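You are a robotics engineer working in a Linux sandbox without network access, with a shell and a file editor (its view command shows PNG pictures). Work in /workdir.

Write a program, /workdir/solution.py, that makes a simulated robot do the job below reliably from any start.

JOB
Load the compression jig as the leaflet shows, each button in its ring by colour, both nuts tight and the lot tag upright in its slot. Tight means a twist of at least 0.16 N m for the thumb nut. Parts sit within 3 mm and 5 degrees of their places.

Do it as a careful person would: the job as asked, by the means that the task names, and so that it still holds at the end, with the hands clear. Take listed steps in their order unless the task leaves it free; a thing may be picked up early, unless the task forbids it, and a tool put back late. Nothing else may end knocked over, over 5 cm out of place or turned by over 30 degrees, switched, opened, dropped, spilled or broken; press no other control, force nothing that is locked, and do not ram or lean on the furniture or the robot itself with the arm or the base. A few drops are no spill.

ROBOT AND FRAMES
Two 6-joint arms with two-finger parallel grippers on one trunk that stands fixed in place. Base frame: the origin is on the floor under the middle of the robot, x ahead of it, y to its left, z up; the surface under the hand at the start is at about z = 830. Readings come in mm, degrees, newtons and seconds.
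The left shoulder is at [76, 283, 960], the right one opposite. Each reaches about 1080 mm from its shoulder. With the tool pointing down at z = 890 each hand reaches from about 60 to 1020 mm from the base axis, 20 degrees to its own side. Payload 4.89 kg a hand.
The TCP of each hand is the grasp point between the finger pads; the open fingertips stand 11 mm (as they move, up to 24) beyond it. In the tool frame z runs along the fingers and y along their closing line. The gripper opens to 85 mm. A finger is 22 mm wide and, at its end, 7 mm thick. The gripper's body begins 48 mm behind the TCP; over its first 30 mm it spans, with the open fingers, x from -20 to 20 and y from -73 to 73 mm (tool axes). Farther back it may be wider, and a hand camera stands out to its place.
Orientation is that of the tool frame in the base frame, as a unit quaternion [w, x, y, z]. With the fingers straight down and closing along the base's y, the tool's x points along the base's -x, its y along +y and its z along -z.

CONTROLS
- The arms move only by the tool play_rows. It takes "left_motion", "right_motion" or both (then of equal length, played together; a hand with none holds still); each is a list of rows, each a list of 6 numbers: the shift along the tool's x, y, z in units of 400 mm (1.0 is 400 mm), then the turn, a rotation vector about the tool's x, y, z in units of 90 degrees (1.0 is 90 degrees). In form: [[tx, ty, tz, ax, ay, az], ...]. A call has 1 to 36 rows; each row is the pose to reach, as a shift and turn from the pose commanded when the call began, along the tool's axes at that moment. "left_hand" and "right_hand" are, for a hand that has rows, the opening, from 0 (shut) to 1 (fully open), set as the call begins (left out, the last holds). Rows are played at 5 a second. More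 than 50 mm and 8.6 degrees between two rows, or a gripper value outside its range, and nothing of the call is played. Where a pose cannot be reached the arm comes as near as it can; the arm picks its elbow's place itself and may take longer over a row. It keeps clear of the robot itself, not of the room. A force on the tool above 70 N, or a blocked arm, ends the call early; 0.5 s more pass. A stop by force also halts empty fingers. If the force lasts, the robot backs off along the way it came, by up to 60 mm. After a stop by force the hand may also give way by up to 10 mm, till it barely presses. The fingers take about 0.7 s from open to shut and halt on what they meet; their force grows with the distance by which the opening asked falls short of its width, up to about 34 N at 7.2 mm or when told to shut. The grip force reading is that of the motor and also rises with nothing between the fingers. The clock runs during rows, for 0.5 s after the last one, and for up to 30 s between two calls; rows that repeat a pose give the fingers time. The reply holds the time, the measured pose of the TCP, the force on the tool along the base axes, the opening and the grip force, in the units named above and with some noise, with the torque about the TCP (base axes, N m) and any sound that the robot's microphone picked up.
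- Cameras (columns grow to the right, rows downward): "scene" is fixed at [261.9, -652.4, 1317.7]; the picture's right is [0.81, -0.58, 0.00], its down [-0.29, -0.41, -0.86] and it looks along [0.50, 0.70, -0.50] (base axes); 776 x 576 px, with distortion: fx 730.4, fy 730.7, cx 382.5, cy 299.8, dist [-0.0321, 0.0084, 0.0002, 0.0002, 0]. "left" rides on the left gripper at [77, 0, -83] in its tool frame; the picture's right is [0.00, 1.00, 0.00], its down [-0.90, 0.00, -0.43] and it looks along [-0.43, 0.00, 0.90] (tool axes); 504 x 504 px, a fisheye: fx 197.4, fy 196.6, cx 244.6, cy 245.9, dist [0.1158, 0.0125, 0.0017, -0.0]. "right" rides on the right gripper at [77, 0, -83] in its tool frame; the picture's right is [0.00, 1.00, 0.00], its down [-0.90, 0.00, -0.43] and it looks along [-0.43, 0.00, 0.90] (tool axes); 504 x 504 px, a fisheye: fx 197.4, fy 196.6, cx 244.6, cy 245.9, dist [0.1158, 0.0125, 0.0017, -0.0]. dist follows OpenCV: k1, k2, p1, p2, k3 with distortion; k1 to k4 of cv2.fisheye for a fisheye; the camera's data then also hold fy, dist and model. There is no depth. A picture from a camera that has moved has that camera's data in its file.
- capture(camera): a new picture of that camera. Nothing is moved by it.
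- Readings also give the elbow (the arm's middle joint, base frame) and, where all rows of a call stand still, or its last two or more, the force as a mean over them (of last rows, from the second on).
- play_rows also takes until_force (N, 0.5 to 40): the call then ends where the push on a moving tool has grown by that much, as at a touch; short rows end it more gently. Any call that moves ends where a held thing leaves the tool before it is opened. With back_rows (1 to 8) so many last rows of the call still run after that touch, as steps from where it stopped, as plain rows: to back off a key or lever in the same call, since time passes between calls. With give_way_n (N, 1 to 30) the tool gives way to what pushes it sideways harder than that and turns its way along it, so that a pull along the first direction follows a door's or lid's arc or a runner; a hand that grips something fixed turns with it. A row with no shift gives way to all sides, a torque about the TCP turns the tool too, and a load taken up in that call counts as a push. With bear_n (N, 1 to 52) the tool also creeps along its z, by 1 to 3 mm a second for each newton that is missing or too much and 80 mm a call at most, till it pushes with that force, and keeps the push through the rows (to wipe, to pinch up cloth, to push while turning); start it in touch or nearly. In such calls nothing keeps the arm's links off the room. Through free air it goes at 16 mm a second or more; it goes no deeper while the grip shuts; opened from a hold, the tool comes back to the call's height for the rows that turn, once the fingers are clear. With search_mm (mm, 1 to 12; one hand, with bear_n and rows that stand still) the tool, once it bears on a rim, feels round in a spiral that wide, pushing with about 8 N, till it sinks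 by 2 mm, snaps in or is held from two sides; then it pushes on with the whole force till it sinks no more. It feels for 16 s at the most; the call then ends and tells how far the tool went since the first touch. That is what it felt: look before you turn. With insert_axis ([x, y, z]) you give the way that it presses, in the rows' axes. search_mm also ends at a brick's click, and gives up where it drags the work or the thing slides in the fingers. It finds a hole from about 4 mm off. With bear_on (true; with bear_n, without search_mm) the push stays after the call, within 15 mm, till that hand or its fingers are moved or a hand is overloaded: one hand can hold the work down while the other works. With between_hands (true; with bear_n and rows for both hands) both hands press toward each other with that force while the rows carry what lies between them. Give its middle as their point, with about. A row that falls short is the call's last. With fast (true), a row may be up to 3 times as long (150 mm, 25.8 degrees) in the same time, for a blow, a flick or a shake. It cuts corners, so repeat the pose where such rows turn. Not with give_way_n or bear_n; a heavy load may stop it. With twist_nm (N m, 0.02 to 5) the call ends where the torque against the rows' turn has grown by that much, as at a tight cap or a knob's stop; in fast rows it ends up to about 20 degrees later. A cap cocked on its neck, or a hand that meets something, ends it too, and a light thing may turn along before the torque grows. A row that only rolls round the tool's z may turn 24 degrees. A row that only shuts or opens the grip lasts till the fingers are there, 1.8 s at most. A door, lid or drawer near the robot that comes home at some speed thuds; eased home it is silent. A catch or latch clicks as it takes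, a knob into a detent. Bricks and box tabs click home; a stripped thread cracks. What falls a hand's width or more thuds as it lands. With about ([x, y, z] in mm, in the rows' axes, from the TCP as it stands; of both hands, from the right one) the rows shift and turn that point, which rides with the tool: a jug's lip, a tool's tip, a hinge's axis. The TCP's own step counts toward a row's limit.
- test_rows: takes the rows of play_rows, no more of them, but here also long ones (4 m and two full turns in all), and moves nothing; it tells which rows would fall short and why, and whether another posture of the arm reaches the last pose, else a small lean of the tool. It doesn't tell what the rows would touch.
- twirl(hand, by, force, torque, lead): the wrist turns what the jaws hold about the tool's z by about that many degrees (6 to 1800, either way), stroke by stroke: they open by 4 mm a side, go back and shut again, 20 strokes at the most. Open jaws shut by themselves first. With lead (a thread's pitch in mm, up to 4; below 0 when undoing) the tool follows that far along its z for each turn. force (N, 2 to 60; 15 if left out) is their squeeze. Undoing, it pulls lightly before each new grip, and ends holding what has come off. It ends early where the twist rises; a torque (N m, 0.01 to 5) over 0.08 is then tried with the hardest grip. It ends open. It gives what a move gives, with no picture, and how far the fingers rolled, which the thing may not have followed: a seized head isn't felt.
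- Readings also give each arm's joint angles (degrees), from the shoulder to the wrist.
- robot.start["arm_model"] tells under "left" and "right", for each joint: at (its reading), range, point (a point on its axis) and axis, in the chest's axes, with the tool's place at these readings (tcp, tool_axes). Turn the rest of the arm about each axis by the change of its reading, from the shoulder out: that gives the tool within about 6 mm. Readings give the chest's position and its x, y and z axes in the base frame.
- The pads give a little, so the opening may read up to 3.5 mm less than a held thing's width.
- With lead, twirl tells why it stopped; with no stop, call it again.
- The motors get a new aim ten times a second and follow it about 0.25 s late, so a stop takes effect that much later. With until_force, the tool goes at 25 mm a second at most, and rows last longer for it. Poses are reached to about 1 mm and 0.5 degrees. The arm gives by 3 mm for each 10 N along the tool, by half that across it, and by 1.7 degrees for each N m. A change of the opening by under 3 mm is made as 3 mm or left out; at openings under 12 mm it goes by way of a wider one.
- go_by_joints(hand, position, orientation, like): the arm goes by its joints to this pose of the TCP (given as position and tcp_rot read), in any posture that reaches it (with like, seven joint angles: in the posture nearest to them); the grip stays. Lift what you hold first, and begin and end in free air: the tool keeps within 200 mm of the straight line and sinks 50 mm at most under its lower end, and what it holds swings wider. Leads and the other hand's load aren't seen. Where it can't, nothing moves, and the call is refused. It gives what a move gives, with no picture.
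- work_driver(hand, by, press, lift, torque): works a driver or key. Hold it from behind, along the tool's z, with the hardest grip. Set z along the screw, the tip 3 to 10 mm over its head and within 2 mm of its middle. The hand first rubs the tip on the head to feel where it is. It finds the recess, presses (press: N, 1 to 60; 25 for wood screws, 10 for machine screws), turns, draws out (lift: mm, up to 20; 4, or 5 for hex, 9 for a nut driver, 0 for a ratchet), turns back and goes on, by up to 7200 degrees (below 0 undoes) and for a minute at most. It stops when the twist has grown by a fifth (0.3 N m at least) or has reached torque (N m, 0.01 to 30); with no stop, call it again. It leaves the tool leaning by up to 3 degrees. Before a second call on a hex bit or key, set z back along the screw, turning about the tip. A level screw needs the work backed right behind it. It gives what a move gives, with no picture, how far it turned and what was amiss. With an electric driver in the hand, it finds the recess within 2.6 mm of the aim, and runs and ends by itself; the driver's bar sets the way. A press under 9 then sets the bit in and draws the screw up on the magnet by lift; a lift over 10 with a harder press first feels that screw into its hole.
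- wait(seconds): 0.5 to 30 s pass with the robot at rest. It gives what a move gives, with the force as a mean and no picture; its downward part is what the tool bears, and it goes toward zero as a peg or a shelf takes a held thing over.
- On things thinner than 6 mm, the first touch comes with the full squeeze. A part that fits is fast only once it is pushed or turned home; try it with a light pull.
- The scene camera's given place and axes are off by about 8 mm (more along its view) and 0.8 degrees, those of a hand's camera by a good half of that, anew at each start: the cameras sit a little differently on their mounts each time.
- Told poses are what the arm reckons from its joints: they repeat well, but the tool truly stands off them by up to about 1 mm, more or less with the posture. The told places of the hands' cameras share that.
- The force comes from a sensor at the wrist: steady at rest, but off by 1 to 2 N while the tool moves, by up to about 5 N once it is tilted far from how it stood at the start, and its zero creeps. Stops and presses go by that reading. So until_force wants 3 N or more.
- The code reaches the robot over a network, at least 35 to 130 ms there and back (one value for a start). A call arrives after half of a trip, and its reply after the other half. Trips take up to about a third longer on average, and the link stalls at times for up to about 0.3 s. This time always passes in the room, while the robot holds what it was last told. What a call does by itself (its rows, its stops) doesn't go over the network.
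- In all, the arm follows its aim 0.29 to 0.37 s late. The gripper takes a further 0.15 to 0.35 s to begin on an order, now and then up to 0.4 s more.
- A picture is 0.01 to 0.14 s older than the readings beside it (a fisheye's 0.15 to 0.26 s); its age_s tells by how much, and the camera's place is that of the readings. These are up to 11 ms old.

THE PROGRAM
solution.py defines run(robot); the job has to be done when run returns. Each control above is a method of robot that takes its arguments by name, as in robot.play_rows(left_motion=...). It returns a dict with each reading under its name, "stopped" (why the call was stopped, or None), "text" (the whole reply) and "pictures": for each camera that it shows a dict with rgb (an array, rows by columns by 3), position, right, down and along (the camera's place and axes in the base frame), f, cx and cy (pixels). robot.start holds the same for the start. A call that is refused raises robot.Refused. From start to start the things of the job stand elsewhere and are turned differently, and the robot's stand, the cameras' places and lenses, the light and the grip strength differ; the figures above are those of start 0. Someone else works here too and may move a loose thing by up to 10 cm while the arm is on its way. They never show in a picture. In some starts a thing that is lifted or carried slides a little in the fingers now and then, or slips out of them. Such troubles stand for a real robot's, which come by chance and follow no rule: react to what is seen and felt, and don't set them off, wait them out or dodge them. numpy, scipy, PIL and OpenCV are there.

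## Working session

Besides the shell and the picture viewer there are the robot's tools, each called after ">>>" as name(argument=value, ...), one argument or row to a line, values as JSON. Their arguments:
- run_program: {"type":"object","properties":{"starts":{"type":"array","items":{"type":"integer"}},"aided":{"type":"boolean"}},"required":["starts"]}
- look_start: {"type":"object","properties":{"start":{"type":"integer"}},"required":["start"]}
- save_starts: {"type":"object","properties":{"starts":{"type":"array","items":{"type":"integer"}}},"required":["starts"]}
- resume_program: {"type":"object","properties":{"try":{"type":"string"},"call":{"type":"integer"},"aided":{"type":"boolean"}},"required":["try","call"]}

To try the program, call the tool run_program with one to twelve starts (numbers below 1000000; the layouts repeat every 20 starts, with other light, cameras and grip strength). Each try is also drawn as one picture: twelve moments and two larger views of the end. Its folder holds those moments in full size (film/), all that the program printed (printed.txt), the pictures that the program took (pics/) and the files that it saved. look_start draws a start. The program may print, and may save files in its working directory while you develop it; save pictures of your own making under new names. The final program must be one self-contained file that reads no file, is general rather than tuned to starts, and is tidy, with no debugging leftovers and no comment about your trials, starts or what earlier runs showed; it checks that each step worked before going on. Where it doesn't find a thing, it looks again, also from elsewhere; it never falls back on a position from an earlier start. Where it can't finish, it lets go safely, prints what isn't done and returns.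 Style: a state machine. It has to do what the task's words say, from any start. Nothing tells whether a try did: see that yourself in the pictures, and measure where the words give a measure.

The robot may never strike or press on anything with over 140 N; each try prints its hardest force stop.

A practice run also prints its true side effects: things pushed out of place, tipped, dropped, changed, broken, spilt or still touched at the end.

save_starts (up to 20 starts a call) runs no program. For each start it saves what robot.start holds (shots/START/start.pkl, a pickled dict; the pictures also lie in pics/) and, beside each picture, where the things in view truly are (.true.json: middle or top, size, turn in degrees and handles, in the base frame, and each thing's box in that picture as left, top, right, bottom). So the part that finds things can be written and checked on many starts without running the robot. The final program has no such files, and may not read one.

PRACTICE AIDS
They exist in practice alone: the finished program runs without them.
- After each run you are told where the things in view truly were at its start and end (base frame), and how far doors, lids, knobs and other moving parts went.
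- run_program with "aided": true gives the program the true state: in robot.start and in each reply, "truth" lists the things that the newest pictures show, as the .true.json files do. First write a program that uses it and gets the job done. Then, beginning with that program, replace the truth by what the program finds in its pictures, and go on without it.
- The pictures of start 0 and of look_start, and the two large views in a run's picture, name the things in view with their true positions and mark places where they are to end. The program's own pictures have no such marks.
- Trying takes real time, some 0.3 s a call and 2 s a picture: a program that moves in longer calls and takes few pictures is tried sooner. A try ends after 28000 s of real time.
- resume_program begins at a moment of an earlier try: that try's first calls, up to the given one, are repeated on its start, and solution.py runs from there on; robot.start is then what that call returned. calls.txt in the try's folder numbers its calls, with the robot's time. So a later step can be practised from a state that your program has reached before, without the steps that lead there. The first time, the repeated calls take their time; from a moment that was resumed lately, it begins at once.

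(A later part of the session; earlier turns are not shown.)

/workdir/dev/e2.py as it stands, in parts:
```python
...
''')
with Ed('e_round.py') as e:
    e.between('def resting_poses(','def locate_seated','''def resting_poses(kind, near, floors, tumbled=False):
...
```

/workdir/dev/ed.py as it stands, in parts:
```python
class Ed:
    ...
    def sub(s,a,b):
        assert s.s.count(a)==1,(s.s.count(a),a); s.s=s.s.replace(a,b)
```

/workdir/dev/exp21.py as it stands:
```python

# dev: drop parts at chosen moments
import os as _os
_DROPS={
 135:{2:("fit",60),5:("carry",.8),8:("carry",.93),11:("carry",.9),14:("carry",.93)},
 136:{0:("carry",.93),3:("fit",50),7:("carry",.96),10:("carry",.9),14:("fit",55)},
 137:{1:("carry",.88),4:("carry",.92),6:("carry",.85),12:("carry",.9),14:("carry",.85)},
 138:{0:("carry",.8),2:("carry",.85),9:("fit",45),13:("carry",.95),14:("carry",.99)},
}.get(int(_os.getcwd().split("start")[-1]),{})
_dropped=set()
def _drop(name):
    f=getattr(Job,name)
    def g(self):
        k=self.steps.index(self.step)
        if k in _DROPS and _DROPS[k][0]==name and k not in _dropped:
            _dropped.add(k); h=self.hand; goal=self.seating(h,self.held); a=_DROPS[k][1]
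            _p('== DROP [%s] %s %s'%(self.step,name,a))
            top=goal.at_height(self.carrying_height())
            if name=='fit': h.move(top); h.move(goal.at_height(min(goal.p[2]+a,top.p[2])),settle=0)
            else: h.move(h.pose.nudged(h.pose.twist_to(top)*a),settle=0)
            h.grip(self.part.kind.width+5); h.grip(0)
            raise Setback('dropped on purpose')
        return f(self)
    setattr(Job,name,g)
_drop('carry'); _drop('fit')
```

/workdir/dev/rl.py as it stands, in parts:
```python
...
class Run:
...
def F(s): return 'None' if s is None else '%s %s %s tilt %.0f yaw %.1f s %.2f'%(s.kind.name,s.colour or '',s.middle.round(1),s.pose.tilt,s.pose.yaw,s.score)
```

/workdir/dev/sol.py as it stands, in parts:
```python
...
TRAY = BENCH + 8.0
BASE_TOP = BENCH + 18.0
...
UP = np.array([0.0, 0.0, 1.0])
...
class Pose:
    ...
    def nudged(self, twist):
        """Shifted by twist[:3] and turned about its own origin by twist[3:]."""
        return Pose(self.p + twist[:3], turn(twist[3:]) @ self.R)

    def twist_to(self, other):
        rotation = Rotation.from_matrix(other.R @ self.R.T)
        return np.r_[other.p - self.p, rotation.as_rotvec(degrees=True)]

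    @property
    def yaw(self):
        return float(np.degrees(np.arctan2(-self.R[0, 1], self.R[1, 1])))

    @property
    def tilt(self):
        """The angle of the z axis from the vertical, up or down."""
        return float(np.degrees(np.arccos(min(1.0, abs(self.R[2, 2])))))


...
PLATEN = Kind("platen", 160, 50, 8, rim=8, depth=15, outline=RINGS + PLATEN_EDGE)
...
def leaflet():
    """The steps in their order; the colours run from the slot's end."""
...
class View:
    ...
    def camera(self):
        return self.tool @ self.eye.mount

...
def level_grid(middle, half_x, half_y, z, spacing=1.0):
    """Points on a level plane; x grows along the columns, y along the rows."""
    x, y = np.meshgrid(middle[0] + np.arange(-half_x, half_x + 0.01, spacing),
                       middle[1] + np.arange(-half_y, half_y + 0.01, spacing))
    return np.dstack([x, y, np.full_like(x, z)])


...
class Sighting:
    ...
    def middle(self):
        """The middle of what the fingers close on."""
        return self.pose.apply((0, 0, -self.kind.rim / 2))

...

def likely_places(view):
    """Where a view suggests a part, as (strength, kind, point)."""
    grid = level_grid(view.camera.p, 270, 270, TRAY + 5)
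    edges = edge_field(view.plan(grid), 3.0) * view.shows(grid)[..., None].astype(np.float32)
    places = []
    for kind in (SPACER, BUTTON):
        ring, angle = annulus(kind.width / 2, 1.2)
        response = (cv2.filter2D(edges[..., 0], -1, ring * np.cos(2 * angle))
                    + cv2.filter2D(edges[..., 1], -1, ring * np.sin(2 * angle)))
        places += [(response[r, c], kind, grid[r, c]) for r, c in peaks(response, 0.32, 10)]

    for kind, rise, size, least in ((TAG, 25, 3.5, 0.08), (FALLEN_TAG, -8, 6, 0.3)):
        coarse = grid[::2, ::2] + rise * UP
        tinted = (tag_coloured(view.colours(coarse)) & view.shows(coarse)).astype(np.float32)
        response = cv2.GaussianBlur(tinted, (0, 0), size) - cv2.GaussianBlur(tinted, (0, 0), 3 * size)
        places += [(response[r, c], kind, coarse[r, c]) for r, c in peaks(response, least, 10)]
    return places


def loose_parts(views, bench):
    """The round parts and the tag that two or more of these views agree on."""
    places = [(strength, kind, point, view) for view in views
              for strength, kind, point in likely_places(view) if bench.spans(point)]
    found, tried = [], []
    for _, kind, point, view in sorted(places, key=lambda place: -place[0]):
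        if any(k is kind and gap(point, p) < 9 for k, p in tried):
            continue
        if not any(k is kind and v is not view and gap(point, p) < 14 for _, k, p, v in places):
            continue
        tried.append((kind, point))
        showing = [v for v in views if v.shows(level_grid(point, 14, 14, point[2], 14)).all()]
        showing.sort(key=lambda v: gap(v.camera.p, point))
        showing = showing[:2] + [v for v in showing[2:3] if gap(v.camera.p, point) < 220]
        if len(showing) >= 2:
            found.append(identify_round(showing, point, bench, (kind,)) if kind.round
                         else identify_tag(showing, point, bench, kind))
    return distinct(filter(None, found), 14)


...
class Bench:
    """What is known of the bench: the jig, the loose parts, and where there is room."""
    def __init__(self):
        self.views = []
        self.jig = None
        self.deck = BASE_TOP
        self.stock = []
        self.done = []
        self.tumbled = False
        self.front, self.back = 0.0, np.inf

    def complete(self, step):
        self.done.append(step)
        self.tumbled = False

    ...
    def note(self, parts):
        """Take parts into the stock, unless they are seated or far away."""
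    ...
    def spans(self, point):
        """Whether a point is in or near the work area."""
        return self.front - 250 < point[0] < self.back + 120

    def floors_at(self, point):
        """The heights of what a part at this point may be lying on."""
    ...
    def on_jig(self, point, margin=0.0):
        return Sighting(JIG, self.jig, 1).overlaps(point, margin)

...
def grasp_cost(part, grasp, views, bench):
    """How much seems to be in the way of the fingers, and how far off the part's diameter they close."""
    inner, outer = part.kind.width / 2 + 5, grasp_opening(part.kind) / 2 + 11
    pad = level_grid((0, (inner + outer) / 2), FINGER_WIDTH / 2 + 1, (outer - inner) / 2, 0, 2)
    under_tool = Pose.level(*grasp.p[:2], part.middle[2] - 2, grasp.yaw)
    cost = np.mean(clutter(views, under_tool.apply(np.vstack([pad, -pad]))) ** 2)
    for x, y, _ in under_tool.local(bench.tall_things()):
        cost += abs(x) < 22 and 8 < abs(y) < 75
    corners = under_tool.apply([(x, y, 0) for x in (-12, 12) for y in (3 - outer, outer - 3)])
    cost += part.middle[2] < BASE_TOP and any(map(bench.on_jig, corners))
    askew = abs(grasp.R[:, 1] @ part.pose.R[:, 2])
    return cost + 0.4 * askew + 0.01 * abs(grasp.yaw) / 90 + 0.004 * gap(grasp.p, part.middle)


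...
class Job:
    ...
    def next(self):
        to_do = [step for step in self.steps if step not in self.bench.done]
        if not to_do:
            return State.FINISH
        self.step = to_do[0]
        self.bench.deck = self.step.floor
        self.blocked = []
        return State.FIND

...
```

```bash
cd /workdir/dev; rm -rf src_065; cp -r src src_065
grep -v "stock\|^   [0-9]" ../runs/065_start138/trace.txt | cut -c1-120 | awk '/DROP/{n++} n==1' | head -16; echo ...; grep -v "stock" ../runs/065_start138/trace.txt | cut -c1-120 | grep -B7 "something is in" | grep "identify\|TOUCH" | head -16; echo; grep -v "stock" ../runs/065_start137/trace.txt | cut -c1-120 | grep -B7 "something is in" | grep "identify\|TOUCH" | head -20
```

```text
== DROP [spacer at -66 mm, 0 mm over the base] carry 0.8
== RECOVER [spacer at -66 mm, 0 mm over the base] view 28 cpu 28
== CHECK [spacer at -66 mm, 0 mm over the base] view 28 cpu 28
    jig True 0.96 [669.3  -4.2] 116.13 truth []
    locate_seated -> spacer  [701.4 -67.6 852.6] tilt 0 yaw 116.1 s 0.05
== SEARCH [spacer at -66 mm, 0 mm over the base] view 30 cpu 28
  jig [669.3  -4.2 848. ] 116.13
== NEXT [spacer at -66 mm, 0 mm over the base] view 35 cpu 36
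== FIND [spacer at -66 mm, 0 mm over the base] view 35 cpu 36
    identify_round -> spacer  [519.1  76.1 834.4] tilt 0 yaw -2.9 s 0.86
== PICK [spacer at -66 mm, 0 mm over the base] view 37 cpu 36
  held [-0.   0.  15.5] tilt 0.1
== CARRY [spacer at -66 mm, 0 mm over the base] view 37 cpu 36
    locate_held -> spacer  [698.4 -64.  922.1] tilt 6 yaw -64.0 s 0.21
    jig True 0.95 [669.3  -4.2] 116.13 truth [([698.0, -64.0, 921.0], 0)]
  held [-0.6  0.3 14.7] tilt 0.4
...
    identify_round -> spacer  [713.8  17.3 852.4] tilt 0 yaw 1.9 s 0.63
   239 play_ l [716.9  15.2 884.8] w 33.4 F [ 0.5 -0.8  1.2] {'until_force': 4.0}  TOUCH
    identify_round -> spacer  [713.5  17.  852.5] tilt 0 yaw -2.3 s 0.67
   247 play_ l [713.6  16.9 890.6] w 33.8 F [ 0.  -0.7  1.5] {'until_force': 4.0}  TOUCH
    identify_round -> spacer  [713.9  17.  852.4] tilt 0 yaw -5.2 s 0.63
   254 play_ l [713.   17.3 890.7] w 33.8 F [ 0.4 -0.4  1.6] {'until_force': 4.0}  TOUCH
    identify_round -> spacer  [713.8  17.2 852.3] tilt 0 yaw -2.2 s 0.59
   261 play_ l [714.   17.6 890.3] w 33.4 F [ 0.7 -1.   0.9] {'until_force': 4.0}  TOUCH
    identify_round -> spacer  [713.6  16.8 852.5] tilt 0 yaw -0.7 s 0.67
   269 play_ l [714.1  20.6 889.6] w 34.6 F [ 0.6 -0.4  1.5] {'until_force': 4.0}  TOUCH
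    identify_round -> spacer  [713.9  17.1 852.3] tilt 0 yaw -1.4 s 0.67
   276 play_ l [715.6  14.8 890. ] w 34.6 F [0.  0.  0.5] {'until_force': 4.0}  TOUCH
    identify_round -> spacer  [713.5  17.1 852.5] tilt 0 yaw 1.7 s 0.60
   283 play_ l [713.9  17.2 888.8] w 33.8 F [ 0.3 -1.  -0.5] {'until_force': 4.0}  TOUCH
    identify_round -> spacer  [713.6  17.  852.2] tilt 0 yaw 4.7 s 0.69
   290 play_ l [712.7  19.1 889.1] w 33.4 F [-0.1 -0.5 -0.4] {'until_force': 4.0}  TOUCH

    identify_round -> spacer  [722.7 117.4 852.5] tilt 0 yaw -0.8 s 0.70
   335 play_ l [721.2 120.1 880.2] w 34.1 F [-0.5 -0.6  0.5] {'until_force': 4.0}  TOUCH
    identify_round -> spacer  [722.9 117.4 852.4] tilt 0 yaw -0.1 s 0.65
   342 play_ l [722.5 117.8 885.2] w 33.5 F [-0.4 -0.3  1.8] {'until_force': 4.0}  TOUCH
    identify_round -> spacer  [722.9 117.2 852.3] tilt 0 yaw -7.2 s 0.68
   349 play_ l [720.5 118.4 885.7] w 34.3 F [-0.4 -0.3  2.1] {'until_force': 4.0}  TOUCH
    identify_round -> spacer  [723.  117.4 852.8] tilt 0 yaw -0.0 s 0.77
   356 play_ l [723.  117.5 885.5] w 34.1 F [-0.3  0.1  2.1] {'until_force': 4.0}  TOUCH
    identify_round -> spacer  [722.9 117.4 852.4] tilt 0 yaw -3.8 s 0.60
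   363 play_ l [720.3 117.8 885.7] w 34.1 F [-0.7 -0.1  2.3] {'until_force': 4.0}  TOUCH
    identify_round -> spacer  [722.9 117.5 852.4] tilt 0 yaw -0.8 s 0.73
   370 play_ l [725.1 115.6 890. ] w 34.3 F [-0.3 -0.2  1.6] {'until_force': 4.0}  TOUCH
    identify_round -> spacer  [722.9 117.4 852.6] tilt 0 yaw 0.0 s 0.74
   377 play_ l [723.1 117.4 885.6] w 34.3 F [ 0.2 -0.1  2.3] {'until_force': 4.0}  TOUCH
    identify_round -> thumb nut  [742.   11.6 858.8] tilt 0 yaw -0.6 s 0.72
   523 play_ l [742.3  11.6 889.6] w 43.9 F [-0.7 -0.5  1.7] {'until_force': 4.0}  TOUCH
    identify_round -> thumb nut  [742.1  11.5 858.8] tilt 0 yaw 0.8 s 0.76
   530 play_ l [742.2  11.1 910.5] w 44.5 F [-0.3 -1.2  2.2] {'until_force': 4.0}  TOUCH
    identify_round -> thumb nut  [741.9  11.5 858.9] tilt 0 yaw -0.9 s 0.70
   537 play_ l [741.8  10.8 910.1] w 44.5 F [-0.4 -0.5  2.4] {'until_force': 4.0}  TOUCH
```

```bash
cd /workdir/dev; cat > /tmp/e9.py <<'EOF'
import sys; sys.path.insert(0,'/workdir/dev')
from ed import Ed
with Ed('e_round.py') as e:
    e.sub('''def likely_places(view):
    """Where a view suggests a part, as (strength, kind, point)."""
    grid = level_grid(view.camera.p, 270, 270, TRAY + 5)
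''','''def likely_places(view, grid):
    """Where a view suggests a part on a level grid, as (strength, kind, point)."""
''')
    e.sub('''    places = [(strength, kind, point, view) for view in views
              for strength, kind, point in likely_places(view) if bench.spans(point)]
''','''    places = []
    for view in views:
        low = likely_places(view, level_grid(view.camera.p, 270, 270, TRAY + 5))
        high = likely_places(view, level_grid(bench.jig.p, 110, 110, bench.deck + 10))
        places += [(*place, view) for place in low if bench.spans(place[2])]
        places += [(*place, view) for place in high if bench.on_jig(place[2])]
''')
with Ed('f_bench.py') as e:
    e.sub('        self.deck = BASE_TOP\n','')
    e.sub('''    def complete(self, step):''','''    @property
    def deck(self):
        """The height of the topmost plate on the jig."""
        return max([BASE_TOP] + [step.floor + PLATEN.height for step in self.done if step.kind is PLATEN])

    def complete(self, step):''')
    e.sub('''    cost += part.middle[2] < BASE_TOP and any(map(bench.on_jig, corners))
''','''    cost += max(max(bench.floors_at(corner)) for corner in corners) > max(part.middle[2], TRAY)
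''')
with Ed('h_job.py') as e:
    e.sub('        self.bench.deck = self.step.floor\n','')
EOF
python3 /tmp/e9.py; cat src/*.py > sol.py; awk 'length>118' sol.py
cat > x12.py <<'EOF'
from rl import *
import multiprocessing as mp
cv2.setNumThreads(1)
def one(d):
    r=Run(d); S=leaflet(); out=[]; G=[]
    for i,e in enumerate(r.log):
        if e['state']!='search': continue
        if G and G[-1][-1]==i-1 and r.log[i-1]['hand']==e['hand'] and (r.log[i-1]['p'][2]>1025)==(e['p'][2]>1025) and (e['p'][2]>1025 or len(G[-1])<5): G[-1].append(i)
        else: G.append([i])
    b=Bench(); b.jig=r.jig; b.tumbled=True; b.views=[r.view(i) for i,e in enumerate(r.log) if e['state']=='survey' and e['p'][2]>1030]
    for g in G[:8]:
        e=r.log[g[0]]; b.done=S[:e['step']]; b.stock=[]; t=time.process_time()
        b.note(x for x in loose_parts([r.view(i) for i in g],b) if b.on_jig(x.middle))
        seats=[(r.jig@s.seat).p-UP*s.kind.height/2 for s in b.done]
        T={(t['name'][-6:],tuple(t['centre']),t['tilt']) for i in g for t in r.log[i]['truth'] if b.on_jig(t['centre']) and 'jig' not in t['name'] and min([99]+[np.linalg.norm(q-t['centre']) for q in seats])>4}
        out.append('%s v%d step %d %.0fs truth %s\n      %s'%(d[-3:],g[0],e['step'],time.process_time()-t,[(a,*map(int,c),int(k)) for a,c,k in T],[F(x) for x in b.stock]))
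    return out
if __name__=='__main__':
    ds=[d for a in sys.argv[1:] for d in sorted(glob.glob('/workdir/runs/%s*'%a))]
    with mp.Pool(2) as P:
        for o in P.imap(one,ds): print('\n'.join(o))
EOF
python3 x12.py 065_start136 065_start137 065_start138 | cut -c1-230
```

```text
136 v30 step 0 7s truth []
      ['button white [680.5 100.3 853.2] tilt 21 yaw -2.6 s 0.43', 'button white [680.8  65.2 853.1] tilt 23 yaw -1.3 s 0.41', 'button white [680.4 135.2 852.5] tilt 16 yaw -0.1 s 0.40']
136 v92 step 7 10s truth [('spacer', 667, 59, 873, 180)]
      ['button white [680.4 100.2 873. ] tilt 14 yaw 1.0 s 0.40', 'spacer  [668.1  57.5 875.4] tilt 28 yaw -2.8 s 0.37', 'button white [680.5 135.4 874.3] tilt 23 yaw 1.7 s 0.36', 'spacer  [681.8 172.2 860. ] tilt 38 yaw 11.4 s 0.
136 v116 step 10 9s truth [('button', 691, 100, 887, 0)]
      ['button yellow [691.2  99.7 887.3] tilt 0 yaw 1.7 s 0.69', 'button white [680.1  65.3 873.1] tilt 24 yaw -1.8 s 0.43']
136 v121 step 10 6s truth [('button', 691, 100, 887, 0)]
      ['button green [691.1 100.8 887.1] tilt 0 yaw 1.2 s 0.63', 'spacer  [676.7  27.  857.1] tilt 33 yaw 4.1 s 0.23']
136 v129 step 10 6s truth [('button', 691, 100, 887, 0)]
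      []
137 v33 step 1 8s truth [('spacer', 643, 91, 853, 0)]
      ['spacer  [645.1  92.5 852.9] tilt 31 yaw 3.1 s 0.63']
137 v63 step 4 9s truth [('button', 648, 99, 854, 0)]
      ['button blue [648.2  99.5 854.4] tilt 0 yaw 0.7 s 0.59']
137 v86 step 6 13s truth [('spacer', 723, 117, 853, 0)]
      ['spacer  [723.1 117.4 852.5] tilt 0 yaw -1.3 s 0.63']
137 v98 step 7 8s truth [('spacer', 723, 117, 853, 0)]
      ['spacer  [723.  117.6 852.6] tilt 0 yaw 1.9 s 0.39', 'spacer  [756.   58.8 859.4] tilt 14 yaw 0.8 s 0.26']
137 v106 step 7 9s truth [('spacer', 723, 117, 853, 0)]
      []
137 v161 step 12 10s truth [('mb nut', 742, 12, 856, 0)]
      ['thumb nut  [741.9  11.7 858.8] tilt 0 yaw -0.9 s 0.77']
137 v191 step 14 10s truth [('ot tag', 733, 42, 910, 0)]
      ['lot tag  [734.1  41.6 923.4] tilt 0 yaw -11.4 s 0.57']
137 v196 step 14 6s truth [('ot tag', 733, 42, 910, 0)]
      ['lot tag  [733.8  41.2 923.5] tilt 0 yaw -11.3 s 0.71']
138 v30 step 0 10s truth [('spacer', 714, 17, 853, 0)]
      ['button white [654.2  27.6 852.2] tilt 22 yaw 0.0 s 0.40']
138 v45 step 2 10s truth [('spacer', 714, 17, 853, 0), ('button', 684, 12, 854, 0)]
      ['spacer  [713.7  17.5 852.4] tilt 0 yaw -4.5 s 0.62', 'button pink [683.2  12.3 854.2] tilt 0 yaw 0.2 s 0.38', 'button white [654.   28.1 853.9] tilt 0 yaw 1.7 s 0.38']
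138 v131 step 13 10s truth [('mb nut', 630, 39, 897, 0)]
      ['thumb nut  [629.9  38.1 899.8] tilt 0 yaw -0.0 s 0.56']
```

```bash
cd /workdir; wc -l dev/src/*.py; cat dev/build.sh; cat dev/x12.py
```

```text
  124 dev/src/a_geometry.py
  149 dev/src/b_models.py
  252 dev/src/c_vision.py
  119 dev/src/d_find.py
  243 dev/src/e_round.py
  196 dev/src/f_bench.py
  164 dev/src/g_hand.py
  513 dev/src/h_job.py
 1760 total
#!/bin/bash
# build.sh -> solution.py with dev hooks; build.sh final -> without
cd /workdir/dev; cat src/*.py > sol.py
if [ "$1" = final ]; then cp sol.py ../solution.py; else cat sol.py hook.py > ../solution.py; fi
python -m pyflakes sol.py 2>/dev/null || python -c "import sol"
from rl import *
import multiprocessing as mp
cv2.setNumThreads(1)
def one(d):
    r=Run(d); S=leaflet(); out=[]; G=[]
    for i,e in enumerate(r.log):
        if e['state']!='search': continue
        if G and G[-1][-1]==i-1 and r.log[i-1]['hand']==e['hand'] and (r.log[i-1]['p'][2]>1025)==(e['p'][2]>1025) and (e['p'][2]>1025 or len(G[-1])<5): G[-1].append(i)
        else: G.append([i])
    b=Bench(); b.jig=r.jig; b.tumbled=True; b.views=[r.view(i) for i,e in enumerate(r.log) if e['state']=='survey' and e['p'][2]>1030]
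    for g in G[:8]:
        e=r.log[g[0]]; b.done=S[:e['step']]; b.stock=[]; t=time.process_time()
        b.note(x for x in loose_parts([r.view(i) for i in g],b) if b.on_jig(x.middle))
        seats=[(r.jig@s.seat).p-UP*s.kind.height/2 for s in b.done]
        T={(t['name'][-6:],tuple(t['centre']),t['tilt']) for i in g for t in r.log[i]['truth'] if b.on_jig(t['centre']) and 'jig' not in t['name'] and min([99]+[np.linalg.norm(q-t['centre']) for q in seats])>4}
        out.append('%s v%d step %d %.0fs truth %s\n      %s'%(d[-3:],g[0],e['step'],time.process_time()-t,[(a,*map(int,c),int(k)) for a,c,k in T],[F(x) for x in b.stock]))
    return out
if __name__=='__main__':
    ds=[d for a in sys.argv[1:] for d in sorted(glob.glob('/workdir/runs/%s*'%a))]
    with mp.Pool(2) as P:
        for o in P.imap(one,ds): print('\n'.join(o))
```

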